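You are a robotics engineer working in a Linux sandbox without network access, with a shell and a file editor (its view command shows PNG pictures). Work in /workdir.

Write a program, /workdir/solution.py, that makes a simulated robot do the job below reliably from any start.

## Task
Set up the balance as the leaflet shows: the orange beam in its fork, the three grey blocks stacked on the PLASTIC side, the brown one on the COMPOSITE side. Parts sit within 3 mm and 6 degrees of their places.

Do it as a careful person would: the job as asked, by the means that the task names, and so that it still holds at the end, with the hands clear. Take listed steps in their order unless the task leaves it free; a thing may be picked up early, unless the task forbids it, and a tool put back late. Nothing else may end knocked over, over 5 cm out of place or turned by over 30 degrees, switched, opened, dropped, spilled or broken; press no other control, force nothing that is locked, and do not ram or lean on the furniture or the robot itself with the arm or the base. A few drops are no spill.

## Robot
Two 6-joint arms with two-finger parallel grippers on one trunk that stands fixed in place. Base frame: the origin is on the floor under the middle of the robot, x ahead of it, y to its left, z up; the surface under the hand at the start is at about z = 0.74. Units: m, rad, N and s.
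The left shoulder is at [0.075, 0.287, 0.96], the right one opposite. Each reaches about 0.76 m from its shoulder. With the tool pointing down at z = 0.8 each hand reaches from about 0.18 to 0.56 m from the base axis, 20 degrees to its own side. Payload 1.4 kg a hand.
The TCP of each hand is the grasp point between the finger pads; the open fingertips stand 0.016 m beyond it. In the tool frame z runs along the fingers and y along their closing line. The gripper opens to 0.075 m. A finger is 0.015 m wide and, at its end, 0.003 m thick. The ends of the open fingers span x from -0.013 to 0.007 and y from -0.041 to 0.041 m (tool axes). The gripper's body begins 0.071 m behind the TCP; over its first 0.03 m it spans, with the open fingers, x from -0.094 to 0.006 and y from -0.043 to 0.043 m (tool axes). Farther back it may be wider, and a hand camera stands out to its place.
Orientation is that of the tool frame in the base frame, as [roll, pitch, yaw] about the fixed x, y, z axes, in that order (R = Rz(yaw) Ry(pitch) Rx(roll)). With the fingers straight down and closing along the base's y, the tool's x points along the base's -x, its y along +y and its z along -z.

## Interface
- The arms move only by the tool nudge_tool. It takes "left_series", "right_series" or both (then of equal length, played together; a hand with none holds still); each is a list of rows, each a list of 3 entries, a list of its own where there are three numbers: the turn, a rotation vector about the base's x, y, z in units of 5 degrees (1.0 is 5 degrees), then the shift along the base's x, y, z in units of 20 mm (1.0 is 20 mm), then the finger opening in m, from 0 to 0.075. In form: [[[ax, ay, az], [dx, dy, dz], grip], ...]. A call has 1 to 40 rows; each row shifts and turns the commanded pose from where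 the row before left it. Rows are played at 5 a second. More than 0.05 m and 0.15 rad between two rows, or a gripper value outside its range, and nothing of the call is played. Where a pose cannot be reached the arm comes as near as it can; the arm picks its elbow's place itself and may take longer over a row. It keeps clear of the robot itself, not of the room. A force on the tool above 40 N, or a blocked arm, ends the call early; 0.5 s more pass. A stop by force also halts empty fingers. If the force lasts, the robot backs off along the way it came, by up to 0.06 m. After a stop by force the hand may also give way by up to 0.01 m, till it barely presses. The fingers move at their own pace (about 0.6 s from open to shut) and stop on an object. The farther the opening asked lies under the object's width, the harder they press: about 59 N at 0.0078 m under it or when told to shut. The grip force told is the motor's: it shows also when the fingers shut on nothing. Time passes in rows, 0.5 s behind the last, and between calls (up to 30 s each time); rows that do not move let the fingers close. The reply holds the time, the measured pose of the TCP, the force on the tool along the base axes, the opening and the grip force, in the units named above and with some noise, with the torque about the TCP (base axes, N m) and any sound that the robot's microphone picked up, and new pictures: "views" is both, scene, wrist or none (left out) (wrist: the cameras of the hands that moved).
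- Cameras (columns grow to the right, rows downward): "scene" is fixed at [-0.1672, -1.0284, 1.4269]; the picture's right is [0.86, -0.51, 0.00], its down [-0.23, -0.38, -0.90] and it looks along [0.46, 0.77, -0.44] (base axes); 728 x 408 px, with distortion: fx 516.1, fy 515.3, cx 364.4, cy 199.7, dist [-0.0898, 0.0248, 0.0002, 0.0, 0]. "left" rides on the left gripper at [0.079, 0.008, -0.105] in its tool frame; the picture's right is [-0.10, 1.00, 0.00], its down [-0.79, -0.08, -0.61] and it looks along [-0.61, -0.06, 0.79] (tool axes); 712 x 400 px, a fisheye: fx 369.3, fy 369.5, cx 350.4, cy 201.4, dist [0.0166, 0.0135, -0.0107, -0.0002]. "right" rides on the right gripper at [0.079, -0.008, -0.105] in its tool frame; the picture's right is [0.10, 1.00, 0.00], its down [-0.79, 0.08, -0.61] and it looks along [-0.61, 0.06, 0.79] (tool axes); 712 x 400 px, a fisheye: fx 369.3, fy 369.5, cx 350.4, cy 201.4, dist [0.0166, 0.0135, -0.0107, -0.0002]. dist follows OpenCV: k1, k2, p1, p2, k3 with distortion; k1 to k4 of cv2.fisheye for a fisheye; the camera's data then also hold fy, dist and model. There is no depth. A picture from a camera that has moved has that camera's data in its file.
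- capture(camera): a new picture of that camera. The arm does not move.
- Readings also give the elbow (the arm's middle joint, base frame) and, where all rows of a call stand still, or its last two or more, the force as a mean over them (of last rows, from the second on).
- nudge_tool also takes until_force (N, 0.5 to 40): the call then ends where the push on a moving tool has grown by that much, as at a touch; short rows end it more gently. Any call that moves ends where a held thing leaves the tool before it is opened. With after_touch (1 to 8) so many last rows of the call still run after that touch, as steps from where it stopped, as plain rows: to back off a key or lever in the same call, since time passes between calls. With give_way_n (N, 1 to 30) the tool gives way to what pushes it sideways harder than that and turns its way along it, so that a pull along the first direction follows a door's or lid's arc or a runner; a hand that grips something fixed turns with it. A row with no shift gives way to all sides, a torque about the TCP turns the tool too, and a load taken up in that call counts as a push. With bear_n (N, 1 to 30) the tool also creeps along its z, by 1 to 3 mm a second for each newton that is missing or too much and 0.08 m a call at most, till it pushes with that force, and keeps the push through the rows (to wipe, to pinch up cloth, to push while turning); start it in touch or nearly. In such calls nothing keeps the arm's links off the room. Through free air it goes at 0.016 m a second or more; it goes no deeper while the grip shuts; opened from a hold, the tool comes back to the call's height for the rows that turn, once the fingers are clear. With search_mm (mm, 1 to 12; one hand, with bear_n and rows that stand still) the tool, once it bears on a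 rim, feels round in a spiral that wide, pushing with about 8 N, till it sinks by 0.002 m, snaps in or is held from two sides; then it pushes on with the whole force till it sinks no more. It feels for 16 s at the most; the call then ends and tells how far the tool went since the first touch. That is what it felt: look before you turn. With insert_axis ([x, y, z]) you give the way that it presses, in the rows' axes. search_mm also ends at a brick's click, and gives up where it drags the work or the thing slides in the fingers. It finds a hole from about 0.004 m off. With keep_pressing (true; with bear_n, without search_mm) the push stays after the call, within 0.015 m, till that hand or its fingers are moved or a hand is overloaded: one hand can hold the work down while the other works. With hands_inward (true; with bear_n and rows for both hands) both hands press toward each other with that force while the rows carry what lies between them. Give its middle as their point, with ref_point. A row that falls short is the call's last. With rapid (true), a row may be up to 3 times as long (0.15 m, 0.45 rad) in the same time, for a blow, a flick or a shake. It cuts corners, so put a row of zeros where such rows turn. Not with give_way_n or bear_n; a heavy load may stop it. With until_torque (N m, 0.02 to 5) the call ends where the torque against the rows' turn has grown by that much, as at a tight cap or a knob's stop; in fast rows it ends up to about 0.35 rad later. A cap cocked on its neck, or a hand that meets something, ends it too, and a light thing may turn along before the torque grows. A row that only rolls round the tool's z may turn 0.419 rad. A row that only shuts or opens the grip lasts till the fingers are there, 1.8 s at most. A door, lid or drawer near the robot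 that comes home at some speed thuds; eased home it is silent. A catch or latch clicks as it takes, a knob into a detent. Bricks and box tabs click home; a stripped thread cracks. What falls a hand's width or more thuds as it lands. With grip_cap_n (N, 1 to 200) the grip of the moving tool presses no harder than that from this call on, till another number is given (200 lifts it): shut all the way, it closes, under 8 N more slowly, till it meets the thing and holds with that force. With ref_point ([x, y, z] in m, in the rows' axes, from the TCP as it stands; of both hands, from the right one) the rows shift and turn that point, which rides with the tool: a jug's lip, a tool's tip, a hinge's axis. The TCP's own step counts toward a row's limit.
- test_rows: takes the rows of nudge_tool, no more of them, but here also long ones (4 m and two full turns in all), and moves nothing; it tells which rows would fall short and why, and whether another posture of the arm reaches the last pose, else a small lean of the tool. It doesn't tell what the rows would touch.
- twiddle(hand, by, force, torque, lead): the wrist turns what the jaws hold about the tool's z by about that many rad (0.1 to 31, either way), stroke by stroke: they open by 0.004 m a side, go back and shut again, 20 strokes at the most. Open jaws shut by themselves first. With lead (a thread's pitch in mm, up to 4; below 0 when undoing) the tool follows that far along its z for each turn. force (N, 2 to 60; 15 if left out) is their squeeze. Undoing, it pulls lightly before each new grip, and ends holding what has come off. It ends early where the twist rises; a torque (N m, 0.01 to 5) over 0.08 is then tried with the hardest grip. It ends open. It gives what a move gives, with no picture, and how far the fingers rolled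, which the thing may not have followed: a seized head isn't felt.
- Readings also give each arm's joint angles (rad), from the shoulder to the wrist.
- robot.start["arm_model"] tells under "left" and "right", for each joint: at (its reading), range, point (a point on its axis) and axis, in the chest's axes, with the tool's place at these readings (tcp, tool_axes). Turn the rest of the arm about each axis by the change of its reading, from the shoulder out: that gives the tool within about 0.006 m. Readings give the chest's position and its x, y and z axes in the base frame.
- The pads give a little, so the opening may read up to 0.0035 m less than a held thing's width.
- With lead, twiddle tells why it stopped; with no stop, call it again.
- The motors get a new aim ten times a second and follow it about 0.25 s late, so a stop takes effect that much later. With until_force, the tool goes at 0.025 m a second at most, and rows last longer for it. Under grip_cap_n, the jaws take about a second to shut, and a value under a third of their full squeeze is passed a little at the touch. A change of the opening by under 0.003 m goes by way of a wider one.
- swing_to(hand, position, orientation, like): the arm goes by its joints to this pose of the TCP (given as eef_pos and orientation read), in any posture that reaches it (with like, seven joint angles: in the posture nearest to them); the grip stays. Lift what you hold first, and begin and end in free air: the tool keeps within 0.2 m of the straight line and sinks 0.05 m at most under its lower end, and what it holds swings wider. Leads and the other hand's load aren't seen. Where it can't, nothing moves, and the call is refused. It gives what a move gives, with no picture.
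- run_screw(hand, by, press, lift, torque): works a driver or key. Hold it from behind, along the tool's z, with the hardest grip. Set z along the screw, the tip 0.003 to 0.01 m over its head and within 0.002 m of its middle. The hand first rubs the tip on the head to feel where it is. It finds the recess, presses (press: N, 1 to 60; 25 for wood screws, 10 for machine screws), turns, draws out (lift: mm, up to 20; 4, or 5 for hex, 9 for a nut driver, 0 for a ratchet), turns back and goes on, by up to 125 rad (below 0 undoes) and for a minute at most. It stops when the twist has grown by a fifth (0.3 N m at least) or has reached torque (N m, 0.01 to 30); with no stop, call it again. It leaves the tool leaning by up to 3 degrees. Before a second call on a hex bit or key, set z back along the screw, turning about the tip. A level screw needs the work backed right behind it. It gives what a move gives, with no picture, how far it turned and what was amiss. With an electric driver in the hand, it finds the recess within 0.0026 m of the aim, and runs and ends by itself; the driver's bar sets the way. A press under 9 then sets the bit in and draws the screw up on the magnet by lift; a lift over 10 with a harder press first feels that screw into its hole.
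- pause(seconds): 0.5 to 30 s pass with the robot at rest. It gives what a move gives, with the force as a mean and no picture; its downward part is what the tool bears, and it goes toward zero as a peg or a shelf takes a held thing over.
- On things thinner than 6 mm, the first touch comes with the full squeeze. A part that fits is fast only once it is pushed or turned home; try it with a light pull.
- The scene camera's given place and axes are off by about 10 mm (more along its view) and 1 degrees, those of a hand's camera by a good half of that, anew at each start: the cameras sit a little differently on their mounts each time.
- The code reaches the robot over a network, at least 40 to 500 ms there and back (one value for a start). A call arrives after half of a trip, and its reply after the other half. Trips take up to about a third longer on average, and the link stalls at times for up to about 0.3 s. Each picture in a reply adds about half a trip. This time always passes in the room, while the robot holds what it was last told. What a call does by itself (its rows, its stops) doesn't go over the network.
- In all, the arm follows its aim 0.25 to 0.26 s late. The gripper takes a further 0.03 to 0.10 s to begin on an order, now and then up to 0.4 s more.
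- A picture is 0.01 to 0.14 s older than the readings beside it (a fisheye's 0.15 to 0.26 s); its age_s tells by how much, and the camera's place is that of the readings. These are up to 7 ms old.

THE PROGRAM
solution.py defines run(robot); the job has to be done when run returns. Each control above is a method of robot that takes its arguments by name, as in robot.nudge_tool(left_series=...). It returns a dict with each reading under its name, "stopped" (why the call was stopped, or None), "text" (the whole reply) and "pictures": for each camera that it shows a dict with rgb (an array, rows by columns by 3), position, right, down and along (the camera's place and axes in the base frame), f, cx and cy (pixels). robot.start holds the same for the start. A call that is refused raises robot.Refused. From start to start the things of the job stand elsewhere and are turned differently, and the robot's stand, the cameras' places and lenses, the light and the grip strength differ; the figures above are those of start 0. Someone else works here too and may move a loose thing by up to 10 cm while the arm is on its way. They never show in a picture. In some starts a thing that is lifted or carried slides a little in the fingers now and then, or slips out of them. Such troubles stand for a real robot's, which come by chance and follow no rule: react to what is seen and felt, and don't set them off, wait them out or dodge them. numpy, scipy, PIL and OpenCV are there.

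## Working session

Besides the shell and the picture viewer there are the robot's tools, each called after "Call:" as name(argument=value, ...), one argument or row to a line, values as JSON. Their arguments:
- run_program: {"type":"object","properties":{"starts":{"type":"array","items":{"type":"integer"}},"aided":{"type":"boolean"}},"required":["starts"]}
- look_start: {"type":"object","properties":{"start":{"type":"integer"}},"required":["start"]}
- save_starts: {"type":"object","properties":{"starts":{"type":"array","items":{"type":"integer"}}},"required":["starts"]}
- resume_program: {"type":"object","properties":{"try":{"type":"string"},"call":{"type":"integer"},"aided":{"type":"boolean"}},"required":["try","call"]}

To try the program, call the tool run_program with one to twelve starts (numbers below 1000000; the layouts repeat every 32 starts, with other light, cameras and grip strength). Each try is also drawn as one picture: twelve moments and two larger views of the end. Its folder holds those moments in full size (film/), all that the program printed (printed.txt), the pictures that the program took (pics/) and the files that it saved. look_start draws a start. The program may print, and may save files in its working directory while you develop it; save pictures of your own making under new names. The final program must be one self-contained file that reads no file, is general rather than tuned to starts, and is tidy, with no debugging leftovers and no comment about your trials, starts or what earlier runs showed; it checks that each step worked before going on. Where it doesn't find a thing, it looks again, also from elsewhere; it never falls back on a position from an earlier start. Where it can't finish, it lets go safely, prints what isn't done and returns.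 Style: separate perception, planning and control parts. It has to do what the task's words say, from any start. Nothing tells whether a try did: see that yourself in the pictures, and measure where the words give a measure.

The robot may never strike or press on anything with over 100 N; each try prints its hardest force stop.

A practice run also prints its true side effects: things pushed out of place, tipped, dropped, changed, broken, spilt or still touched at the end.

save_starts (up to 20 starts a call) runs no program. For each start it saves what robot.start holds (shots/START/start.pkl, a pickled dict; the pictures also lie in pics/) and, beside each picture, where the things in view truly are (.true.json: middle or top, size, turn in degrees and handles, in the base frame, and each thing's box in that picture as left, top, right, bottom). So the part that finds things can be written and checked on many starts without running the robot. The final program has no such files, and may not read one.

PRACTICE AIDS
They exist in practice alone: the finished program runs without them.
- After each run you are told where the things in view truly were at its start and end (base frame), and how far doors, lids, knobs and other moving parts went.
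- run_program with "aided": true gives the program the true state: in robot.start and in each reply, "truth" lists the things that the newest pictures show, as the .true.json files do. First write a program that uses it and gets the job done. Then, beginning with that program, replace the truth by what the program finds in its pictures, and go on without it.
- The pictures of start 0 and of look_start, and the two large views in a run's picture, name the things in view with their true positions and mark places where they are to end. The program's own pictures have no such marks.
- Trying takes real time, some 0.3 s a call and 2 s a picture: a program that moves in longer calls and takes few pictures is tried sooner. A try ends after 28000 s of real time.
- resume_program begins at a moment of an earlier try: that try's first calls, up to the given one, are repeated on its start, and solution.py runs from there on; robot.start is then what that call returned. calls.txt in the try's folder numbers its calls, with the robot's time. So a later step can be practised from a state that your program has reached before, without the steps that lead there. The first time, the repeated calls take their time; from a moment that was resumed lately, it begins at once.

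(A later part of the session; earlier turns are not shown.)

```bash
cd /workdir && cat src/a_*.py src/b_*.py src/c_*.py
```

```text
"""Sets up the balance: the beam in its fork, the brown block on the COMPOSITE tray, three grey ones on the PLASTIC tray."""
import collections
import contextlib
import functools
import itertools

import cv2
import numpy as np
from scipy.linalg import block_diag
from scipy.spatial import ConvexHull
from scipy.spatial.transform import Rotation

# ======================================================================================================================
# Geometry. Poses are 4 x 4 matrices in metres; shapes are written down in millimetres.
# ======================================================================================================================

MM = 1e-3
DEG = np.pi / 180
UPRIGHT = (0, 0)


def turn(vector):
    return cv2.Rodrigues(np.asarray(vector, float))[0]


def turn_vector(matrix):
    return Rotation.from_matrix(matrix[:3, :3]).as_rotvec()


def pose(position=(0, 0, 0), rotation=None):
    result = np.eye(4)
    result[:3, 3] = position
    if rotation is not None:
        result[:3, :3] = rotation
    return result


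def raised(p, height):
    return shifted(p, (0, 0, height))


def flat_pose(x, y, z, yaw):
    return pose((x, y, z), turn((0, 0, yaw)))


def inverse(p):
    return pose(-p[:3, :3].T @ p[:3, 3], p[:3, :3].T)


def apply(p, points):
    """The points (rows) moved by one pose, or by each of many."""
    return points @ np.swapaxes(p[..., :3, :3], -1, -2) + p[..., None, :3, 3]


def shifted(p, offset):
    return pose(p[:3, 3] + offset, p[:3, :3])


def stepped(p, step):
    """The pose shifted and turned along its own axes."""
    return p @ pose(step[:3], turn(step[3:]))


def twist_between(start, end):
    """The inverse of stepped."""
    change = inverse(start) @ end
    return np.r_[change[:3, 3], turn_vector(change)]


def blend(start, end, share):
    return stepped(start, share * twist_between(start, end))


def yaw_of(p):
    return np.arctan2(p[1, 0], p[0, 0])


def distance(a, b):
    return np.linalg.norm(a[:3, 3] - b[:3, 3])


def within(body, goal, tolerance):
    return (np.abs(twist_between(goal, body.pose)) < tolerance).all()


def unit(vectors):
    return vectors / (np.linalg.norm(vectors, axis=-1, keepdims=True) + 1e-12)


def wrapped(angles):
    return (angles + np.pi) % (2 * np.pi) - np.pi


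def tool_pose(position, heading=0.0, lean=0.0):
    """The fingers point down, then lean toward the heading; the camera trails behind them."""
    return pose(position, turn((0, 0, heading)) @ turn((0, -lean, 0)) @ np.diag([-1.0, 1.0, -1.0]))


def carried_over(covariance, frame):
    """A pose's covariance as it is for another frame that rides along with it."""
    slopes = np.array([twist_between(frame, stepped(np.eye(4), 1e-5 * step) @ frame) for step in np.eye(6)]).T / 1e-5
    return slopes @ covariance @ slopes.T


def twist(shift_mm, turn_deg=0):
    return np.r_[np.broadcast_to(shift_mm, 3) * MM, np.broadcast_to(turn_deg, 3) * DEG]


def spread(shift_mm, turn_deg):
    """The covariance of a pose, from its standard deviations along and about its own axes."""
    return np.diag(twist(shift_mm, turn_deg) ** 2)


class Solid:
    """A convex solid between two polygons. `look` tells how its edges show in a picture, None if they are not used."""

    def __init__(self, lower, upper, look, rounding=0.0):
        n = len(lower)
        self.look, self.rounding = look, rounding * MM
        self.corners = np.vstack([lower, upper]) * MM
        faces = [[i, (i + 1) % n, (i + 1) % n + n, i + n] for i in range(n)] + [list(range(n)), list(range(n, 2 * n))]
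        normals, offsets = [], []
        for face in faces:
            ring = self.corners[face]
            normal = unit(np.cross(ring, np.roll(ring, 1, 0)).sum(0))
            normal *= np.sign(normal @ (ring.mean(0) - self.corners.mean(0)))
            normals.append(normal)
            offsets.append(normal @ ring.mean(0))
        self.normals, self.offsets = np.array(normals), np.array(offsets)
        self.edges = [edge for i in range(n) for j in [(i + 1) % n]
                      for edge in ((i, j, i, n), (i + n, j + n, i, n + 1), (j, j + n, i, j))]

    def gap(self, points):
        """How far the points lie outside (below zero: inside)."""
        return (points @ self.normals.T - self.offsets).max(1)

    def hides(self, eye, points, margin):
        """Whether the solid, grown by the margin, cuts the lines from the eye to the points."""
        rate = (points - eye) @ self.normals.T
        share = (self.offsets + margin - self.normals @ eye) / np.where(rate == 0, 1e-12, rate)
        return np.where(rate < 0, share, 0).max(1) < np.minimum(np.where(rate < 0, 1, share).min(1), 1)


def prism(polygon, axis, low, high, look=None, rounding=0.0):
    return Solid(*(np.insert(np.array(polygon, float), axis, level, 1) for level in (low, high)), look, rounding)


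def rectangle(xs, ys):
    return [(xs[0], ys[0]), (xs[1], ys[0]), (xs[1], ys[1]), (xs[0], ys[1])]


def box(xs, ys, zs, look=None, rounding=0.0):
    return prism(rectangle(xs, ys), 2, *zs, look, rounding)


def circle(x, y, radius):
    return [(x + radius * np.cos(a), y + radius * np.sin(a)) for a in np.arange(10) * np.pi / 5]


class Shape:
    """Solids, with points spaced along the outer edges of their union."""

    def __init__(self, solids, spacing=2.5):
        self.solids = solids
        rows = []
        for solid in solids:
            for i, j, a, b in solid.edges:
                span = solid.corners[j] - solid.corners[i]
                count = max(1, int(np.linalg.norm(span) / MM / spacing))
                rows += [(solid.corners[i] + span * (k + 0.5) / count, unit(span), solid.normals[a], solid.normals[b],
                          solid.look or "", solid.rounding) for k in range(count)]
        points, along, face_a, face_b, look, rounding = (np.array(column) for column in zip(*rows))
        outer = np.all([self.gap(points + 0.1 * MM * way) > 0
                        for way in (face_a + face_b, face_a - face_b, face_b - face_a)], 0)
        self.points, self.along, self.face_a, self.face_b, self.look, self.rounding = (
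            column[outer] for column in (points, along, face_a, face_b, look, rounding))
        self.corners = np.vstack([solid.corners for solid in solids])
        self.low, self.high = self.corners.min(0), self.corners.max(0)
        self.probes = np.vstack([self.corners, self.points[::3], *(solid.corners.mean(0) for solid in solids)])

    def on_table(self, x, y, yaw, stance=UPRIGHT):
        """The pose at which the shape touches the table in this stance: a roll and a pitch in degrees."""
        leaning = Rotation.from_euler("xy", stance, degrees=True).as_matrix()
        return flat_pose(x, y, TABLE - (self.corners @ leaning[2]).min(), yaw) @ pose(rotation=leaning)

    def gap(self, points):
        return np.min([solid.gap(points) for solid in self.solids], 0)

    def clearance(self, other, poses, enough=0.03):
        """The least gap to another shape over its poses in this shape's frame, counted up to `enough`."""
        least = enough
        for fixed, moved, frames in ((self, other, poses), (other, self, np.linalg.inv(poses))):
            points = apply(frames, moved.probes).reshape(-1, 3)
            near = ((points > fixed.low - enough) & (points < fixed.high + enough)).all(1)
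            least = fixed.gap(points[near]).min(initial=least)
        return least

    def hides(self, eye, points, margin, look=None):
        hidden = np.zeros(len(points), bool)
        for solid in self.solids:
            if look in (None, solid.look):
                hidden |= solid.hides(eye, points, margin)
        return hidden


class Body:
    """A shape at a pose that is given in its parent's frame, or with no parent in the room's."""

    def __init__(self, shape, local, parent=None, name=""):
        self.shape, self.local, self.parent, self.name = shape, local, parent, name
        self.lost = False  # a picture has shown that it is no longer there

    @property
    def pose(self):
        return self.parent.pose @ self.local if self.parent else self.local

    @property
    def lineage(self):
        return [self] + (self.parent.lineage if self.parent else [])

    def attach(self, parent):
        self.local, self.parent = inverse(parent.pose) @ self.pose if parent else self.pose, parent


# ======================================================================================================================
# The shapes of the parts and of a hand
# ======================================================================================================================

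TABLE = 0.74                          # height of the table top
BLOCK_SIZE = np.array([90, 45, 20])
TRAY_ARM = 125                        # from the beam's pin to the middle of a tray
TRAY_FLOOR, TRAY_RIM = -68, -61       # heights from the pin's axis
TRAY_PLAY = 1.2                       # of a block to either side, between a tray's walls
SEAT_HEIGHT = 98                      # of the seated pin's axis over the table
FULL_TILT = 4                         # degrees, of the beam when a tray rests on its bumper
FULL_OPENING = 75 * MM


def block_shape():
    return Shape([box(*np.outer(BLOCK_SIZE, (-0.5, 0.5)), "plain", 2)])


def beam_shape():
    """x runs along the beam and y along its pin; the origin is the middle of the pin."""
    solids = [box((-86.5, 86.5), (-5, 5), (-11, 11), "orange", 1.2), prism(circle(0, 0, 4), 1, -21, 21)]
    for end in (1, -1):
        solids += [box((end * 74.5, end * 86.5), (-5, 5), (TRAY_FLOOR, -11), "orange", 1.2),
                   box((end * 74.5, end * 98.5), (-12, 12), (-72, TRAY_FLOOR), "orange", 0.7),
                   box((end * 98.5, end * 151.5), (-49, 49), (-72, TRAY_RIM), "orange", 0.8)]
    return Shape(solids)


def stand_shape():
    """x runs from PLASTIC to COMPOSITE and the labels lie at -y; the origin is on the table under the fork."""
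    solids = [box((-160, 160), (-55, 55), (3.4, 11), "dark", 2.1), box((-160, 160), (-55, 55), (0, 3.5))]
    for side in (1, -1):
        solids += [prism([(-26, 11), (26, 11), (14, 94), (-14, 94)], 1, side * 8, side * 16, "plain", 0.45),
                   prism(circle(side * TRAY_ARM, 0, 8.1), 2, 11, 16.3, "dark"),
                   box((side * 33, side * 95), (-51, -35), (11.15, 11.35), "white")]
        solids += [prism([(way * x, z) for x, z in ((4.4, 94), (14, 94), (14, 112), (9.2, 112), (4.4, 101.5))],
                         1, side * 8, side * 16, "plain", 0.45) for way in (1, -1)]
    return Shape(solids)


def leaflet_shape():
    """A card that leans back toward +y; the origin is the middle of its lower edge."""
    return Shape([prism([(0, 0), (153, 264.5), (154, 264), (1, 0)], 0, -210, 210, "page")], spacing=8)


@functools.lru_cache(16)
def hand_shape(opening_mm):
    """The gripper in its tool frame, with the fingers so far apart."""
    sections = [(16, -3.5, 5.5, 0, 3), (-9.75, -28.6, 4.9, 0.7, 7.9), (-35, -55.1, 5.1, 3.3, 18.2), (-52, -65, 5.6, 0, 24.6)]
    solids = [box((-85, 6), (-43, 43), (-90, -69))]
    for side in (1, -1):
        rings = [[(x, side * (opening_mm / 2 + y), z) for x, y in rectangle((front, back), (inner, outer))]
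                 for z, front, back, inner, outer in sections]
        solids += [Solid(lower, upper, "dark") for lower, upper in zip(rings, rings[1:])]
        solids.append(box((-94, 7), (side * opening_mm / 2, side * (opening_mm / 2 + 25)), (-69, -52)))
    return Shape(solids)


FINGERTIP = np.array([5.5, 0, 16]) * MM  # the corner that is lowest when the tool leans
WRIST = Shape([box((-86, -2), (-42, 42), (-280, -90)), box((-2, 72), (-20, 20), (-135, -100)),
               box((72, 118), (-30, 30), (-140, -90))], spacing=5)  # with the camera and its bracket
BLOCK, BEAM, STAND, LEAFLET = block_shape(), beam_shape(), stand_shape(), leaflet_shape()
WEIGHTS = {"beam": 1.2, "brown": 0.6, "grey": 0.2}  # N
CENTRES = {BEAM: np.array([[0, 0, -45 * MM]]), BLOCK: np.zeros((1, 3))}  # of mass


# ======================================================================================================================
# Perception: fitting the known shapes to the edges in a hand camera's picture
# ======================================================================================================================

NEUTRAL = 160  # the level to which the table's colour is brought in all three channels


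class View:
    """A fisheye picture with its lens model, taken by a camera that is a Body fixed to a hand."""

    def __init__(self, picture, camera):
        self.camera = camera
        self.focal = np.array([picture["f"], picture["fy"]])
        self.centre = np.array([picture["cx"], picture["cy"]])
        self.lens = np.array(picture["dist"])
        self.rgb = cv2.GaussianBlur(picture["rgb"].astype(np.float32), (0, 0), 0.7)
        self.size = np.array(self.rgb.shape[1::-1])
        sample = self.rgb[::4, ::4].reshape(-1, 3) + 1
        bright = sample[sample[:, 1] >= 0.6 * np.percentile(sample[:, 1], 90)]
        blueness = bright[:, 2] / bright[:, 0]
        self.rgb *= NEUTRAL / np.median(bright[blueness >= np.percentile(blueness, 60)], 0)
        spots = np.random.default_rng(0).uniform(0, self.size, (500, 2))
        grain = self.rises(spots, np.tile((1.0, 0.0), (500, 1)), np.full(500, "plain"), 2)[1]
        self.faintest = max(0.7, 3.5 * np.percentile(grain, 35))

    def project(self, points):
        """The pixels of points in the camera's frame."""
        radius = np.hypot(points[..., 0], points[..., 1]) + 1e-12
        angle = np.arctan2(radius, points[..., 2])
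        square = np.minimum(angle ** 2, 2.0)
        bent = angle * (1 + square * np.polyval(self.lens[::-1], square))
        return points[..., :2] * (bent / radius)[..., None] * self.focal + self.centre

    def frame_of(self, body):
        return inverse(self.camera.pose) @ body.pose

    def contains(self, pixels, border=4):
        return ((pixels > border) & (pixels < self.size - 1 - border)).all(-1)

    def colours(self, pixels):
        pixels = pixels.astype(np.float32)
        return cv2.remap(self.rgb, pixels[..., 0], pixels[..., 1], cv2.INTER_LINEAR, borderMode=cv2.BORDER_REPLICATE)

    def rises(self, pixels, normals, looks, reach):
        """Offsets (px) along each outward normal, how much the picture there looks like such an edge, and its contrast."""
        offsets = np.arange(-reach - 1, reach + 1.01, 0.5)
        line = pixels[:, None] + offsets[None, :, None] * normals[:, None]
        profile = np.mean([self.colours(line + k * normals[:, None, ::-1] * (-1, 1)) for k in (-3, -1.5, 0, 1.5, 3)], 0)
        red, green, blue = np.moveaxis(profile, 2, 0)
        channels = np.array([profile.mean(2), red - blue, (red - green) / (red + green + 20)])
        shade, warmth, orange = (channels[..., 3:] - channels[..., :-3]) / 1.5
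        rise = np.hypot(shade, 1.5 * warmth)
        by_look = {"orange": rise * (orange < -0.008), "dark": shade, "white": -shade, "page": warmth - shade}
        rise = np.select([looks[:, None] == look for look in by_look], list(by_look.values()), rise)
        return (offsets[3:] + offsets[:-3]) / 2, rise, shade / (channels[0, :, 3:] + channels[0, :, :-3] + 1)

    def edges(self, pixels, normals, looks, reach):
        """The offsets (px) of the strongest edges along each normal, and how much each counts."""
        offsets, rise, contrast = self.rises(pixels, normals, looks, reach)
        middle = rise[:, 1:-1]
        peaks = middle * ((middle > rise[:, :-2]) & (middle >= rise[:, 2:]) & (middle > self.faintest))
        best = np.argsort(-peaks, 1)[:, :2 + reach // 5]
        before, top, after = (np.take_along_axis(rise, best + k, 1) for k in range(3))
        found = offsets[best + 1] + 0.25 * np.clip((before - after) / np.minimum(before - 2 * top + after, -1e-6), -1, 1)
        found += np.take_along_axis(contrast, best + 1, 1)  # a blurred edge shows shifted toward its dark side
        return found, np.sqrt(np.clip(np.take_along_axis(peaks, best, 1) / 8, 0, 1))

    def unhidden(self, body, points, bodies):
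        """Which of these points on the body lie in the picture with nothing before them."""
        shown = self.contains(self.project(apply(self.frame_of(body), points)))
        for other in bodies:
            if other is not body and shown.any():
                margin = 1.0 * MM if self.camera.parent in other.lineage else -0.2 * MM
                shown[shown] = ~other.shape.hides(inverse(self.frame_of(other))[:3, 3],
                                                  apply(inverse(other.pose) @ body.pose, points[shown]), margin)
        return shown


def visible_edges(view, body, bodies):
    """The body's edge points that the picture should show: their numbers, places, pixels and outward directions, and how
    vague (m) each is; a rounded edge between two faces may show anywhere on its rounding."""
    shape, at = body.shape, view.frame_of(body)
    eye = inverse(at)[:3, 3]
    sight = unit(eye - shape.points)
    facing = np.array([(sight * shape.face_a).sum(1), (sight * shape.face_b).sum(1)])
    outline = facing.min(0) < 0
    crease = (facing.min(0) > 0.12) & (shape.look == "plain")
    index = np.flatnonzero((shape.look != "") & (facing.max(0) > 0) & (outline | crease)
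                           & (np.abs((sight * shape.along).sum(1)) < 0.97))
    index = index[view.unhidden(body, shape.points[index], bodies)]
    index = index[~shape.hides(eye, shape.points[index], -0.1 * MM)]
    points = shape.points[index]
    outward = unit(np.cross(shape.along[index], sight[index]))
    diagonal = (shape.face_a + shape.face_b)[index]
    outward *= np.sign((outward * diagonal).sum(1))[:, None]
    against_itself = shape.hides(eye, eye + 3 * (points + 1.0 * MM * outward - eye), 0, look="orange")
    points = points + shape.rounding[index, None] * (np.where(outline[index, None], outward, unit(diagonal)) - diagonal)
    index, points, outward = index[~against_itself], points[~against_itself], outward[~against_itself]
    vagueness = 0.15 * MM + 0.4 * shape.rounding[index] * crease[index]
    pixels = view.project(apply(at, points))
    tangent = unit(view.project(apply(at, points + 0.1 * MM * shape.along[index])) - pixels)
    normal = tangent[:, ::-1] * (-1, 1)
    normal *= np.sign((normal * (view.project(apply(at, points + 0.1 * MM * outward)) - pixels)).sum(1))[:, None]
    return index, points, pixels, normal, vagueness


class Fit:
    """Moves the bodies that have a prior (a local pose and its covariance) till the targets' edges lie on the picture's.

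    With `guesses`, it first tries that many random draws from the priors and goes on from the best.
    seen: how many edge points of each target are in view; match: the share of them that lie on an edge of the picture.
    """

    SEARCH, REFINE = (24, (6, 6, 4, 4, 2.5, 2.5, 1.5, 1.5, 1, 1)), (4, (1.5, 1, 0.7, 0.7))  # reach and tolerances (px)

    def __init__(self, view, targets, bodies, priors, guesses=0):
        self.view, self.targets, self.bodies, self.priors = view, targets, bodies, priors
        self.slots = {body: slice(6 * k, 6 * k + 6) for k, body in enumerate(priors)}
        self.stiffness = block_diag(*[np.linalg.inv(covariance) for _, covariance in priors.values()])
        if guesses:
            self._round(*self.SEARCH, guesses)
        for _ in range(2):
            self._round(*self.REFINE, 0)
        self.poses = {body: body.local for body in priors}

    def _linearised(self, body, reach):
        """For each edge point: its shift (px) by each free pose, how vague it is (px), and the edges found near it."""
        view = self.view
        index, points, pixels, normals, vagueness = visible_edges(view, body, self.bodies)
        placed = apply(view.frame_of(body), points)
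        pull = np.stack([((view.project(placed + 1e-5 * axis) - pixels) * normals).sum(1) / 1e-5 for axis in np.eye(3)], 1)
        slopes = np.zeros((len(points), len(self.stiffness)))
        for node, slot in self.slots.items():
            frame = view.frame_of(node)
            own = pull @ frame[:3, :3]
            sign = (node in body.lineage) - (node in view.camera.lineage)
            slopes[:, slot] = sign * np.c_[own, np.cross(apply(inverse(frame), placed), own)]
        edges = view.edges(pixels, normals, body.shape.look[index], reach) if len(points) else np.zeros((2, 0, 2 + reach // 5))
        return slopes, vagueness * np.linalg.norm(pull, axis=1), *edges

    def _round(self, reach, tolerances, guesses):
        parts = [self._linearised(body, reach) for body in self.targets]
        slopes, vagueness, found, weights = (np.concatenate(column) for column in zip(*parts))
        squares = np.einsum("ni,nj->nij", slopes, slopes).reshape(len(slopes), self.stiffness.size)
        strayed = np.concatenate([twist_between(mean, body.local) for body, (mean, _) in self.priors.items()])
        draws = np.random.default_rng(0).multivariate_normal(-strayed, np.linalg.inv(self.stiffness), guesses)
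        steps = np.vstack([0 * strayed, draws])
        finest = np.where(np.arange(len(steps)) % 2, 9, 2)[:, None]
        for tolerance in tolerances:
            scale = np.hypot(np.minimum(tolerance, finest), vagueness)
            miss = np.float32(found - (steps @ slopes.T)[..., None])
            near = np.float32(weights) * np.exp(np.float32(-0.5 / scale ** 2)[..., None] * miss ** 2)
            trust = 1 / (near.sum(2) + 0.3) / scale ** 2
            hessian = self.stiffness + ((trust * near.sum(2)) @ squares).reshape(-1, *self.stiffness.shape)
            gradient = (trust * (near * miss).sum(2)) @ slopes - (steps + strayed) @ self.stiffness
            steps = steps + np.linalg.solve(hessian, gradient[..., None])[..., 0]
        merits = np.sqrt(near.max(2)).sum(1) - np.einsum("ki,ij,kj->k", steps + strayed, self.stiffness, steps + strayed)
        best = merits.argmax()
        for body, slot in self.slots.items():
            body.local = stepped(body.local, steps[best, slot])
        self.covariance = {body: np.linalg.inv(hessian[best])[slot, slot] for body, slot in self.slots.items()}
        hits = ((weights > 0) & (np.abs(miss[best]) < 0.8 + 2 * vagueness[:, None])).any(1)
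        self.seen = {body: len(part[0]) for body, part in zip(self.targets, parts)}
        self.match = {body: part.sum() / max(len(part), 1)
                      for body, part in zip(self.targets, np.split(hits, np.cumsum(list(self.seen.values()))))}
        self.merit = hits.sum() - 0.4 * len(hits)


def set_poses(poses):
    for body, local in poses.items():
        body.local = local
```

```bash
cd /workdir && cat src/d_*.py src/e_*.py
```

```text
# ======================================================================================================================
# Perception: searching a picture for things that lie on the table
# ======================================================================================================================

def patch(xs, ys):
    """Points (m) that fill a rectangle or a line given in mm."""
    xs, ys = (np.linspace(a, b, int(abs(b - a)) + 1) for a, b in (xs, ys))
    return np.stack(np.meshgrid(xs, ys), -1).reshape(-1, 2) * MM


def mirrored(*patches):
    return np.vstack([points * (x, y) for points in patches for x in (1, -1) for y in (1, -1)])


# What each thing shows when seen from above: (cue, height over the table in mm, points, weight).
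MARKS = {
    BLOCK: [("edge along x", 20, mirrored(patch((0, 40), (22.5, 22.5))), 0.5),
            ("edge along y", 20, mirrored(patch((45, 45), (0, 18))), 0.5),
            ("edge", 20, mirrored(patch((0, 36), (0, 14))), -0.7)],
    BEAM: [("orange", 8, mirrored(patch((102, 148), (0, 45))), 0.7),
           ("orange", 76, mirrored(patch((0, 80), (0, 4))), 0.3),
           ("orange", 8, mirrored(patch((160, 170), (0, 60)), patch((100, 160), (58, 68))), -0.4)],
    STAND: [("navy", 10, mirrored(patch((0, 155), (0, 50))), 1.0),
            ("navy", 10, mirrored(patch((0, 190), (65, 85)), patch((170, 190), (0, 65))), -0.7)],
    LEAFLET: [("edge along x", 0, patch((-205, 205), (0, 0)), 0.4)]
    + [("edge along y", height, np.vstack([patch((x, x), (0.58 * height - 5, 0.58 * height + 5)) for x in (-210, 210)]), 0.15)
       for height in (15, 45, 75, 105)],
}

# How a thing may come to rest after a fall: its roll and pitch (degrees), and the height (mm) of its lowest corner.
STANCES = {
    BLOCK: [(0, 0, lift) for lift in (11, 22, 33, 50, 70, 90)] + [(0, pitch, 0) for pitch in (10, 22, 38, 60, 90)]
    + [(roll, 0, 0) for roll in (22, 45, 68, 90)] + [(roll, 18, 0) for roll in (-45, -22, 22, 45, 90)]
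    + [(roll, pitch, lift) for roll, pitch in ((0, 22), (30, 0), (90, 0)) for lift in (11, 30)],
    BEAM: [(0, 0, lift) for lift in (0, 12, 24, 40)] + [(roll, 0, 0) for roll in (15, 35, 113)] + [(15, 0, 12), (0, 12, 0), (0, 24, 0)],
}


class TopView:
    """The picture as it would lie on level planes over the table, without what the known bodies hide."""

    CELL = 2.5 * MM
    XS, YS = np.arange(0.15, 0.98, CELL), np.arange(-0.8, 0.85, CELL)

    def __init__(self, view, bodies, outlined=()):
        """Of the outlined bodies only the edges are left out, as something may lie before them."""
        self.view = view
        self.free = np.ones(view.rgb.shape[:2], np.float32)
        for body in bodies:
            for solid in body.shape.solids:
                dense = np.vstack([np.linspace(solid.corners[i], solid.corners[j], 6) for i, j, _, _ in solid.edges])
                placed = apply(view.frame_of(body), dense)
                if (placed[:, 2] > 0).any():
                    hull = cv2.convexHull(view.project(placed[placed[:, 2] > 0]).astype(np.int32))
                    cv2.fillConvexPoly(self.free, hull, 0)
        self.free = cv2.erode(self.free, np.ones((7, 7)))
        for body in outlined:
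            for pixel in visible_edges(view, body, outlined)[2]:
                cv2.circle(self.free, np.round(pixel).astype(int), 2, 0, -1)
        self.layer = functools.cache(self._layer)

    def grid(self, height):
        return np.stack(np.meshgrid(self.XS, self.YS, [TABLE + height * MM], indexing="ij"), -1)[:, :, 0]

    def _layer(self, height):
        pixels = self.view.project(apply(inverse(self.view.camera.pose), self.grid(height))).astype(np.float32)
        valid = cv2.erode(cv2.remap(self.free, pixels, None, cv2.INTER_NEAREST), np.ones((3, 3)))
        rgb = self.view.colours(pixels) + 5
        shade = np.log(rgb.mean(2))
        return rgb, valid, [cv2.Sobel(shade, -1, 1 - axis, axis, scale=1 / 8) for axis in (1, 0)]

    def bare_table(self):
        """The points of the table's plane that show its colour."""
        rgb, valid, _ = self.layer(0)
        shade = np.log(rgb / NEUTRAL)
        return self.grid(0)[(valid > 0) & (np.abs(shade).max(2) < 0.35) & (np.ptp(shade, axis=2) < 0.13)]

    def cue(self, name, height, yaw):
        rgb, valid, (slope_x, slope_y) = self.layer(height)
        red, green, blue = np.moveaxis(rgb, 2, 0)
        if name == "orange":
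            return valid * np.clip(((red - green) / (red + green) - 0.2) / 0.1, -0.3, 1)
        if name == "navy":
            return valid * np.clip(np.minimum(blue / red - 1.1, 0.6 - green / NEUTRAL) / 0.12, -0.3, 1)
        if name == "edge":
            return valid * np.clip(np.hypot(slope_x, slope_y) / 0.03 - 0.3, 0, 1)
        across = yaw + (np.pi / 2 if name == "edge along x" else 0)
        slope = np.abs(slope_x * np.float32(np.cos(across)) + slope_y * np.float32(np.sin(across)))
        return valid * cv2.dilate(np.clip((slope - 0.5 * np.hypot(slope_x, slope_y)) / 0.012, 0, 1), np.ones((2, 2)))

    def candidates(self, shape, yaws, count, least=0.35):
        """The poses on the table at which the shape's marks fit best."""
        scores = []
        for yaw in yaws:
            score = 0
            for name, height, points, weight in MARKS[shape]:
                cells = np.round(points @ turn((0, 0, yaw))[:2, :2].T / self.CELL).astype(int)
                half = np.abs(cells).max()
                kernel = np.zeros((2 * half + 1, 2 * half + 1), np.float32)
                np.add.at(kernel, tuple((cells + half).T), weight / len(points))
                score = score + cv2.filter2D(self.cue(name, height, yaw), -1, kernel, borderType=cv2.BORDER_CONSTANT)
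            scores.append(score)
        best, found = np.max(scores, 0), []
        while len(found) < count and best.max() > least:
            i, j = np.unravel_index(best.argmax(), best.shape)
            found.append(shape.on_table(self.XS[i], self.YS[j], yaws[np.argmax([score[i, j] for score in scores])]))
            cv2.circle(best, (int(j), int(i)), 6, -1, -1)
        return found

    def fallen_candidates(self, shape, area):
        """For each of the shape's stances, the pose over the area (a mask of cells) at which its upper side fits best."""
        margin, (rows, columns) = 70, np.nonzero(area)
        cue = functools.cache(lambda *which: np.pad(self.cue(*which), margin))
        found = []
        for roll, pitch, lift in STANCES[shape] if area.any() else []:
            stance = pose((0, 0, lift * MM)) @ shape.on_table(0, 0, 0, (roll, pitch))
            upper = np.flatnonzero(np.maximum(shape.face_a @ stance[2, :3], shape.face_b @ stance[2, :3]) > 0.65)
            upper = upper[np.linspace(0, len(upper) - 1, 36).astype(int)]
            rim = shape.points[upper]
            marks = ([("edge along x", rim, 1), ("edge", (rim + rim.mean(0))[::3] / 2, -2)] if shape is BLOCK
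                     else [("orange", rim - 2 * MM * (shape.face_a + shape.face_b)[upper], 1)])
            options = []
            for yaw in np.arange(0, 360 if roll % 90 or pitch % 90 or shape is BEAM else 180, 8) * DEG:
                place = flat_pose(0, 0, 0, yaw) @ stance
                ways = shape.along[upper] @ place[:3, :3].T
                angles = np.round(np.arctan2(ways[:, 1], ways[:, 0]) / (22.5 * DEG)) % 8 * 22.5 * DEG
                score = np.zeros((np.ptp(rows) + 1, np.ptp(columns) + 1), np.float32)
                for name, points, weight in marks:
                    for (x, y, z), angle in zip(apply(place, points), angles * (name == "edge along x")):
                        i, j = margin + rows.min() + round(x / self.CELL), margin + columns.min() + round(y / self.CELL)
                        layer = cue(name, 6 * round((z - TABLE) / (6 * MM)), angle)
                        cv2.scaleAdd(layer[i:i + score.shape[0], j:j + score.shape[1]], weight / len(rim), score, score)
                scores = score[rows - rows.min(), columns - columns.min()]
                best = scores.argmax()
                options.append((scores[best], shifted(place, (self.XS[rows[best]], self.YS[columns[best]], 0))))
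            found.append(max(options, key=lambda option: option[0]))
        return [place for score, place in found if score > 0.35]


def block_colour(view, block, bodies):
    """"grey" or "brown" by the block's best shown upper face, None where that is not plainly one of them."""
    eye = inverse(view.frame_of(block))[:3, 3]
    axis = np.argmax(np.abs(eye) / BLOCK_SIZE * (np.sign(eye) * block.pose[2, :3] > 0.4))
    points = np.insert(mirrored(patch((0, 35), (0, 35)))[::53] / (50 * MM), axis, np.sign(eye[axis]), 1) * BLOCK.high
    points = points[view.unhidden(block, points, bodies)]
    if len(points) < 20:
        return None
    colours = view.colours(view.project(apply(view.frame_of(block), points))[None])[0]
    red, green, blue = np.median(colours, 0)
    if np.percentile(np.abs(colours[:, 1] - green), 85) > 0.16 * green or green < 0.2 * NEUTRAL:
        return None
    if abs(red - blue) < 0.11 * (red + blue):
        return "grey"
    return "brown" if 0.08 < (red - green) / (red + green) < 0.22 and 0.72 < (red - green) / (green - blue + 1) < 2 else None


# ======================================================================================================================
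# Kinematics: where the joints put the tool, and where it truly is
# ======================================================================================================================

JOINTS = [0, 1, 3, 4, 5, 6]  # the entries of a reading that belong to real joints


class Arm:
    """The kinematics of one arm. Its methods take many postures or poses at once."""

    def __init__(self, start, side):
        model = start["arm_model"][side]
        chest = pose(start["chest position"], np.array(start["chest axes"]).T)
        self.rest, self.range = np.array(model["at"])[JOINTS], np.array(model["range"])[JOINTS]
        self.points = apply(chest, np.array(model["point"])[JOINTS])
        self.axes = unit(np.array(model["axis"])[JOINTS] @ chest[:3, :3].T)
        self.tool = chest @ pose(model["tcp"], Rotation.from_matrix(np.array(model["tool_axes"]).T).as_matrix())
        wrist = self.points[5] + self.axes[5] * (self.axes[5] @ (self.points[4] - self.points[5]))
        self.wrist = apply(inverse(self.tool), wrist)[0]
        links = np.diff([*self.points[:4], wrist], axis=0)
        self.links = np.linalg.norm(np.cross(links, self.axes[1]), axis=1)
        self.links[0] = np.hypot(*links[0, :2])
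        self.rest_angles = self._angles(self.tool[None])[0]
        nudged = self._angles(self.chain(self.rest + 0.01 * np.eye(6))[0])
        self.angles_per_joint = np.round(wrapped(nudged - self.rest_angles) / 0.01)

    def chain(self, joints):
        """The tool's poses, and the points and axes of the joints."""
        frames = np.tile(np.eye(4), (len(joints), 1, 1))
        points, axes = [], []
        for point, axis, angle in zip(self.points, self.axes, (joints - self.rest).T):
            points.append(frames[:, :3, :3] @ point + frames[:, :3, 3])
            axes.append(frames[:, :3, :3] @ axis)
            step = np.tile(np.eye(4), (len(joints), 1, 1))
            step[:, :3, :3] = Rotation.from_rotvec(np.outer(angle, axis)).as_matrix()
            step[:, :3, 3] = point - step[:, :3, :3] @ point
            frames = frames @ step
        return frames @ self.tool, np.stack(points, 1), np.stack(axes, 1)

    def _angles(self, tools):
        """The arm's heading, the angles of its three links in their plane, and the tool's swing and roll."""
        wrist = tools[:, :3, :3] @ self.wrist + tools[:, :3, 3] - (*self.points[0, :2], self.points[1, 2])
        outward = unit(wrist * (1, 1, 0))
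        across = np.cross((0, 0, 1), outward)
        fingers = tools[:, :3, 2]
        last = np.angle((fingers * outward).sum(1) + 1j * fingers[:, 2])
        shoulder, upper, fore, short = self.links
        span = (wrist * outward).sum(1) - shoulder + 1j * wrist[:, 2] - short * np.exp(1j * last)
        cosine = (upper ** 2 + np.abs(span) ** 2 - fore ** 2) / (2 * upper * np.abs(span))
        first = np.angle(span) + np.arccos(np.clip(cosine, -1, 1))
        second = np.angle(span - upper * np.exp(1j * first))
        swing = np.arcsin(np.clip((fingers * across).sum(1), -1, 1))
        roll = np.arctan2((tools[:, :3, 0] * across).sum(1), (tools[:, :3, 1] * across).sum(1))
        return np.c_[np.arctan2(outward[:, 1], outward[:, 0]), first, second - first, last - second, swing, roll]

    def solve(self, tools):
        """The joints for the poses; where one is too far away, the arm is stretched toward it."""
        return self.rest + wrapped(self._angles(np.asarray(tools)) - self.rest_angles) @ np.linalg.inv(self.angles_per_joint)

    def room(self, joints):
        """How far (rad) each posture is from a joint's limit or a straight elbow; below zero it is out of reach."""
        bend = -(self.rest_angles + (joints - self.rest) @ self.angles_per_joint)[:, 2]
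        return np.c_[joints - self.range[:, 0], self.range[:, 1] - joints, bend - 0.35].min(1)

    def load(self, joints):
        """The torque (N m) that the arm's own weight puts on each joint."""
        tools, points, axes = self.chain(joints)
        weights = ((1, points[:, 1:3].mean(1), 13), (2, points[:, 2:4].mean(1), 10), (3, points[:, 4], 4),
                   (5, apply(tools, np.array([[-0.04, 0, -0.1]]))[:, 0], 7))
        return sum((np.cross(centres[:, None] - points, (0, 0, -newtons)) * axes).sum(2) * (np.arange(6) <= last_joint)
                   for last_joint, centres, newtons in weights)


class Calibration:
    """What the pictures have taught about the difference between an arm's reading and its tool's true pose."""

    # The likely sizes of the errors: joint offsets, the joints' give under load, the tool's mounting, the arm's place.
    SIZES = np.r_[np.array([3, 2, 2, 2, 2, 2]) * DEG, 0, 0.003, 0.003, 0.01, 0.01, 0.01, twist(3, 1.5), 0.03, 0.03]
    UNEXPLAINED = spread(1.5, 0.35)

    def __init__(self, arm):
        self.arm = arm
        self.errors, self.covariance = np.zeros(len(self.SIZES)), np.diag(self.SIZES ** 2)
        self.remainder = np.zeros(6)  # what the errors left unexplained in the last picture
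        self.begun = False

    def _strayed(self, reading, errors):
        joints = self.arm.solve([reading])
        tools = self.arm.chain(joints + errors[:, :6] + errors[:, 6:12] * self.arm.load(joints))[0]
        return [shifted(stepped(tool, error[12:18]), (*error[18:], 0)) for tool, error in zip(tools, errors)]

    def tool(self, reading):
        return stepped(self._strayed(reading, self.errors[None])[0], self.remainder)

    def joints(self, tools):
        """The joint readings at which the tool truly has these poses."""
        mounting = stepped(stepped(np.eye(4), self.errors[12:18]), self.remainder)
        joints = self.arm.solve(pose((*-self.errors[18:], 0)) @ np.asarray(tools) @ inverse(mounting))
        return joints - self.errors[:6] - self.errors[6:12] * self.arm.load(joints)

    def readings(self, tools):
        return self.arm.chain(self.joints(tools))[0]

    def room(self, tools):
        return self.arm.room(self.joints(tools))

    def _linearised(self, reading):
        tool, *nudged = self._strayed(reading, self.errors + 1e-5 * np.eye(len(self.errors) + 1, len(self.errors), -1))
        slopes = np.array([twist_between(tool, other) for other in nudged]).T / 1e-5
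        return tool, slopes, slopes @ self.covariance @ slopes.T + self.UNEXPLAINED

    def prior(self, reading):
        tool, _, covariance = self._linearised(reading)
        return tool, covariance

    def learn(self, reading, seen, seen_covariance):
        """Takes in the tool's pose as a fit that began with the prior has found it."""
        tool, slopes, covariance = self._linearised(reading)
        gain = self.covariance @ slopes.T @ np.linalg.inv(covariance)
        self.errors = self.errors + gain @ twist_between(tool, seen)
        self.covariance = self.covariance - gain @ (covariance - seen_covariance) @ gain.T
        self.remainder = twist_between(self._strayed(reading, self.errors[None])[0], seen)
        self.begun = True
```

```bash
cd /workdir && cat src/f_*.py
```

```text
# ======================================================================================================================
# Perception: the state of the job, kept up to date from picture to picture
# ======================================================================================================================

SHAPES = {"stand": STAND, "leaflet": LEAFLET, "beam": BEAM, "brown": BLOCK, "grey": BLOCK}
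WANTED = {"stand": 1, "leaflet": 1, "beam": 1, "brown": 1, "grey": 3}
CERTAIN, SURE, FAIR = 0.9, 0.8, 0.6  # shares of matched edge points
ALL_YAWS = np.arange(0, 180, 6) * DEG


def seat(tilt=0.0):
    """The beam's place in the stand's frame; a tilt (degrees) above zero lowers the COMPOSITE tray."""
    return stepped(np.eye(4), twist((0, 0, SEAT_HEIGHT), (0, tilt, 0)))


def tray_place(end, level=0):
    """A block's place in the beam's frame, on the tray at this end (1 or -1) with so many blocks under it."""
    return flat_pose(end * TRAY_ARM * MM, 0, (TRAY_FLOOR + BLOCK_SIZE[2] * (level + 0.5)) * MM, np.pi / 2)


def lying_flat(local):
    """A block's pose in the beam's frame, brought flat onto the nearest level of a stack."""
    level = max(0, round((local[2, 3] / MM - TRAY_FLOOR) / BLOCK_SIZE[2] - 0.5))
    return flat_pose(*local[:2, 3], tray_place(1, level)[2, 3], yaw_of(local))


def flat_on_table(thing):
    return thing.shape.on_table(*thing.pose[:2, 3], yaw_of(thing.pose))


def is_askew(thing):
    """Whether a loose thing lies other than upright on the table, as it may after a fall."""
    return thing.parent is None and not within(thing, flat_on_table(thing), twist(5, 3))


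def prior_of(thing, doubted=False):
    """Where the thing should be, given what bears it, and how far off it may well be; more so once it is doubted."""
    if is_askew(thing):
        return thing.local, spread(4, 3) if doubted else spread(1.5, 1)
    if thing.parent is None:
        return flat_on_table(thing), spread((6, 6, 0.1), (0.05, 0.05, 5))
    if thing.parent.shape is STAND:
        return seat(), spread((0.7, 2.5, 0.5), (0.5, 4, 1.9))
    if thing.parent.shape is BEAM:
        play = 4 if doubted else 0.7
        return lying_flat(thing.local), spread((play, play, 0.2), (0.2, 0.2, play))
    return thing.local, carried_over(spread((5, 1, 5), (1.5, 6, 1.5)) if doubted else spread(0.35, 0.35), thing.local)


def share_shown(view, thing, bodies):
    """The share of the thing that the picture should show, 0 if it is too far away to tell much."""
    if distance(view.camera.pose, thing.pose) > (0.6 if thing.shape is BLOCK else 0.85):
        return 0.0
    return view.unhidden(thing, thing.shape.points[::5], bodies).mean()


class Ground:
    """The rectangle of table that is known to be there: under the things found, and as far out as it was seen bare."""

    CELL, MIDDLE = 0.01, 150

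    def __init__(self, frame):
        self.frame = frame
        self.bare = np.zeros((2 * self.MIDDLE, 2 * self.MIDDLE), bool)
        self.box = np.full((2, 2), self.MIDDLE)

    @property
    def bounds(self):
        """The low and the high corner, in the ground's frame."""
        return (self.box - self.MIDDLE) * self.CELL

    def _cells(self, points):
        return np.round(apply(inverse(self.frame), points)[:, :2] / self.CELL).astype(int) + self.MIDDLE

    def add_thing(self, thing):
        cells = np.vstack([self.box, self._cells(apply(thing.pose, thing.shape.corners))])
        self.box = np.array([cells.min(0), cells.max(0)])

    def add_bare(self, points):
        self.bare[tuple(self._cells(points).T)] = True
        for axis, (end, way) in itertools.product((0, 1), enumerate((-1, 1))):
            strips = np.moveaxis(self.bare, axis, 0)[:, slice(*self.box[:, 1 - axis])].mean(1)
            while strips[self.box[end, axis] + way * np.arange(2, 7)].max() > 0.7:
                self.box[end, axis] += way

    def insets(self, points, widened_to=None):
        """How far the points lie inside the left, near, right and far side; these may be moved out to take in more points."""
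        corners = self.bounds if widened_to is None else np.vstack([self.bounds, apply(inverse(self.frame), widened_to)[:, :2]])
        flat = apply(inverse(self.frame), points)[..., :2]
        return np.concatenate([flat - corners.min(0), corners.max(0) - flat], -1)


class Scene:
    """The things found so far. Each one's parent is what bears it: the stand, the beam, a hand, or None for the table."""

    def __init__(self):
        self.things = []
        self.ground = None

    @property
    def present(self):
        return [thing for thing in self.things if not thing.lost]

    def named(self, name):
        return [thing for thing in self.present if thing.name == name]

    def one(self, name):
        return next(iter(self.named(name)), None)

    def load_of(self, hand):
        return next((thing for thing in self.present if thing.parent is hand.tool), None)

    def covered(self, thing):
        """Whether another block lies on this one, which then shows too little of itself to be measured."""
        return any(other.parent is thing.parent and other.shape is thing.shape is BLOCK
                   and np.linalg.norm(other.pose[:3, 3] - thing.pose[:3, 3] - (0, 0, BLOCK_SIZE[2] * MM)) < 12 * MM
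                   for other in self.present)

    def missing(self):
        return [name for name, count in WANTED.items() if len(self.named(name)) < count]

    def lose(self, thing):
        """Notes that the thing, and what it bore, is no longer where it was."""
        for other in [other for other in self.things if thing in other.lineage]:
            other.attach(None)
            other.lost = True

    @staticmethod
    def set_down(thing, bearer):
        """Notes that the thing, which hangs just over its bearer (None for the table), is let go."""
        thing.attach(bearer)
        if bearer is None:
            thing.local = flat_on_table(thing)
        elif thing.shape is BEAM:
            thing.local = flat_pose(0, thing.local[1, 3], SEAT_HEIGHT * MM, wrapped(2 * yaw_of(thing.local)) / 2)
        else:
            thing.local = lying_flat(thing.local)

    def observe(self, hand, surveying=False):
        """Takes a picture with this hand's camera; returns the things that it confirms. A survey looks at all there is."""
        view = hand.picture()
        if not hand.calibration.begun and not self._find_stand(view, hand):
            return []
        seen = self._track(view, hand)
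        stand = self.one("stand")
        if stand not in seen and share_shown(view, stand, self.present + [hand.tool]) > 0.6 and self._find_stand(view, hand):
            seen = self._track(view, hand)
        seen += self._discover(view, hand)
        if surveying:
            self.ground.add_bare(TopView(view, self.present + [hand.tool]).bare_table())
            fallen = self._discover_fallen(view, hand)
            seen += fallen + self._discover(view, hand) if fallen else []
        return seen

    def _add(self, thing):
        """Takes in a thing that was found on the table, in place of a lost one of its kind."""
        lost = [other for other in self.things if other.lost and other.name == thing.name]
        if lost:
            self.things.remove(min(lost, key=lambda other: distance(other.pose, thing.pose)))
        self.things.append(thing)
        self.ground = self.ground or Ground(thing.pose)
        self.ground.add_thing(thing)

    def _find_stand(self, view, hand):
        """Searches for the stand, by which the hands' true poses are told."""
        for place in TopView(view, [hand.tool]).candidates(STAND, np.arange(0, 180, 10) * DEG, 1, 0.15):
            found, known, unfitted, fits = Body(STAND, place, name="stand"), self.one("stand"), hand.tool.local, []
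            for x, yaw in itertools.product((0, -25, 25), (0, 180)):
                found.local, hand.tool.local = stepped(place, twist((x, 0, 0), (0, 0, yaw))), unfitted
                priors = {hand.tool: hand.calibration.prior(hand.reading), found: (found.local, spread((12, 12, 0.1), (0.05, 0.05, 6)))}
                fits += [Fit(view, [found], [found, hand.tool], priors, 60) for _ in range(2)]
            fit = max(fits, key=lambda fit: fit.merit)
            set_poses(fit.poses)
            if fit.match[found] < SURE or fit.seen[found] < 350:
                hand.tool.local = unfitted
                return False
            if known is None:
                self._add(found)
            elif hand.calibration.begun and distance(known.pose, found.pose) > 0.02:
                known.local = found.local
            else:
                hand.tool.local = known.pose @ inverse(found.pose) @ hand.tool.local
            return True
        return False

    def _track(self, view, hand):
        """Refits the things in view and the hand's pose, and marks the loose things that are plainly gone."""
        bodies = self.present + [hand.tool]
        before = {body: body.local for body in bodies}
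        priors = {thing: prior_of(thing) for thing in self.present if thing.shape not in (STAND, LEAFLET)}
        priors[hand.tool] = hand.calibration.prior(hand.reading)
        targets = [thing for thing in self.present
                   if thing.shape is not LEAFLET and not self.covered(thing) and share_shown(view, thing, bodies) > 0.15]

        def fit_together(guesses):
            free = {body: prior for body, prior in priors.items() if body in targets or body is hand.tool}
            return Fit(view, targets, bodies, free, guesses)

        matches = fit_together(100).match if targets else {}
        for thing in sorted(targets, key=lambda thing: len(thing.lineage)):
            if thing in priors and (matches[thing] < SURE or thing.parent is None):
                thing.local = before[thing]
                priors[thing] = prior_of(thing, doubted=True)
                matches[thing] = Fit(view, [thing], bodies, {thing: priors[thing]}, 200).match[thing]
            if matches[thing] < (SURE if is_askew(thing) else FAIR):
                thing.local = before[thing]
                targets.remove(thing)
                thing.lost = thing in priors and thing.parent is None and share_shown(view, thing, bodies) > 0.6
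        if all(hand.tool in thing.lineage for thing in targets):
            hand.tool.local = before[hand.tool]
            return targets
        covariance = fit_together(0).covariance[hand.tool]
        hand.calibration.learn(hand.reading, hand.tool.local, covariance)
        return targets

    def _admit(self, thing, match, view, hand):
        """Takes in a fitted thing if the picture bears it out, one like it is missing and it could lie there."""
        bodies = self.present + [hand.tool, thing]
        if thing.shape is BLOCK:
            thing.name = block_colour(view, thing, bodies)
        was_here = any(other.lost and distance(other.pose, thing.pose) < 10 * MM for other in self.things)
        if match < (CERTAIN if is_askew(thing) else SURE) or thing.name not in self.missing() or share_shown(view, thing, bodies) < (0.3 if was_here else 0.55):
            return False
        gaps = {other: other.shape.clearance(thing.shape, inverse(other.pose) @ thing.pose) for other in self.things}
        height = apply(thing.pose, thing.shape.corners)[:, 2].min() - TABLE
        if min(height, *(gaps[other] for other in self.present)) < -6 * MM or min(height, *gaps.values()) > 6 * MM:
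            return False
        self._add(thing)
        return True

    def _discover(self, view, hand):
        """Searches for the missing things, upright on the table."""
        found = []
        for name, yaws, count in (("leaflet", np.arange(-110, -69, 4) * DEG, 6), ("beam", ALL_YAWS, 2), ("grey", ALL_YAWS, 10)):
            shape = SHAPES[name]
            if shape in map(SHAPES.get, self.missing()):
                places = [flat_on_table(thing) for thing in self.things if thing.lost and thing.shape is shape]
                for place in TopView(view, self.present + [hand.tool]).candidates(shape, yaws, count) + places:
                    thing = Body(shape, place, name=name)
                    fit = Fit(view, [thing], self.present + [hand.tool, thing], {thing: prior_of(thing)}, 40)
                    found += [thing] if self._admit(thing, fit.match[thing], view, hand) else []
        return found

    def _discover_fallen(self, view, hand):
        """Searches for the things that were lost, in any stance and also on top of others."""
        lost, fits = {thing.shape: thing.name for thing in self.things if thing.lost}, []
        top = TopView(view, self.named("leaflet") + [hand.tool], self.present if lost else [])
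        for shape, name in lost.items():
            cells = top.grid(20)
            area = (self.ground.insets(cells).min(2) > 0.01) & (np.linalg.norm(cells - view.camera.pose[:3, 3], axis=2) < 0.45)
            for place in top.fallen_candidates(shape, area):
                thing = Body(shape, place, name=name)
                for tilt in (12, 5):
                    fit = Fit(view, [thing], self.present + [hand.tool, thing], {thing: (thing.local, spread(7, tilt))}, 80)
                fits.append((fit.match[thing] + fit.merit / 1000, fit.match[thing], thing))
        fits.sort(key=lambda fit: -fit[0])
        return [thing for _, match, thing in fits if self._admit(thing, match, view, hand)]
```

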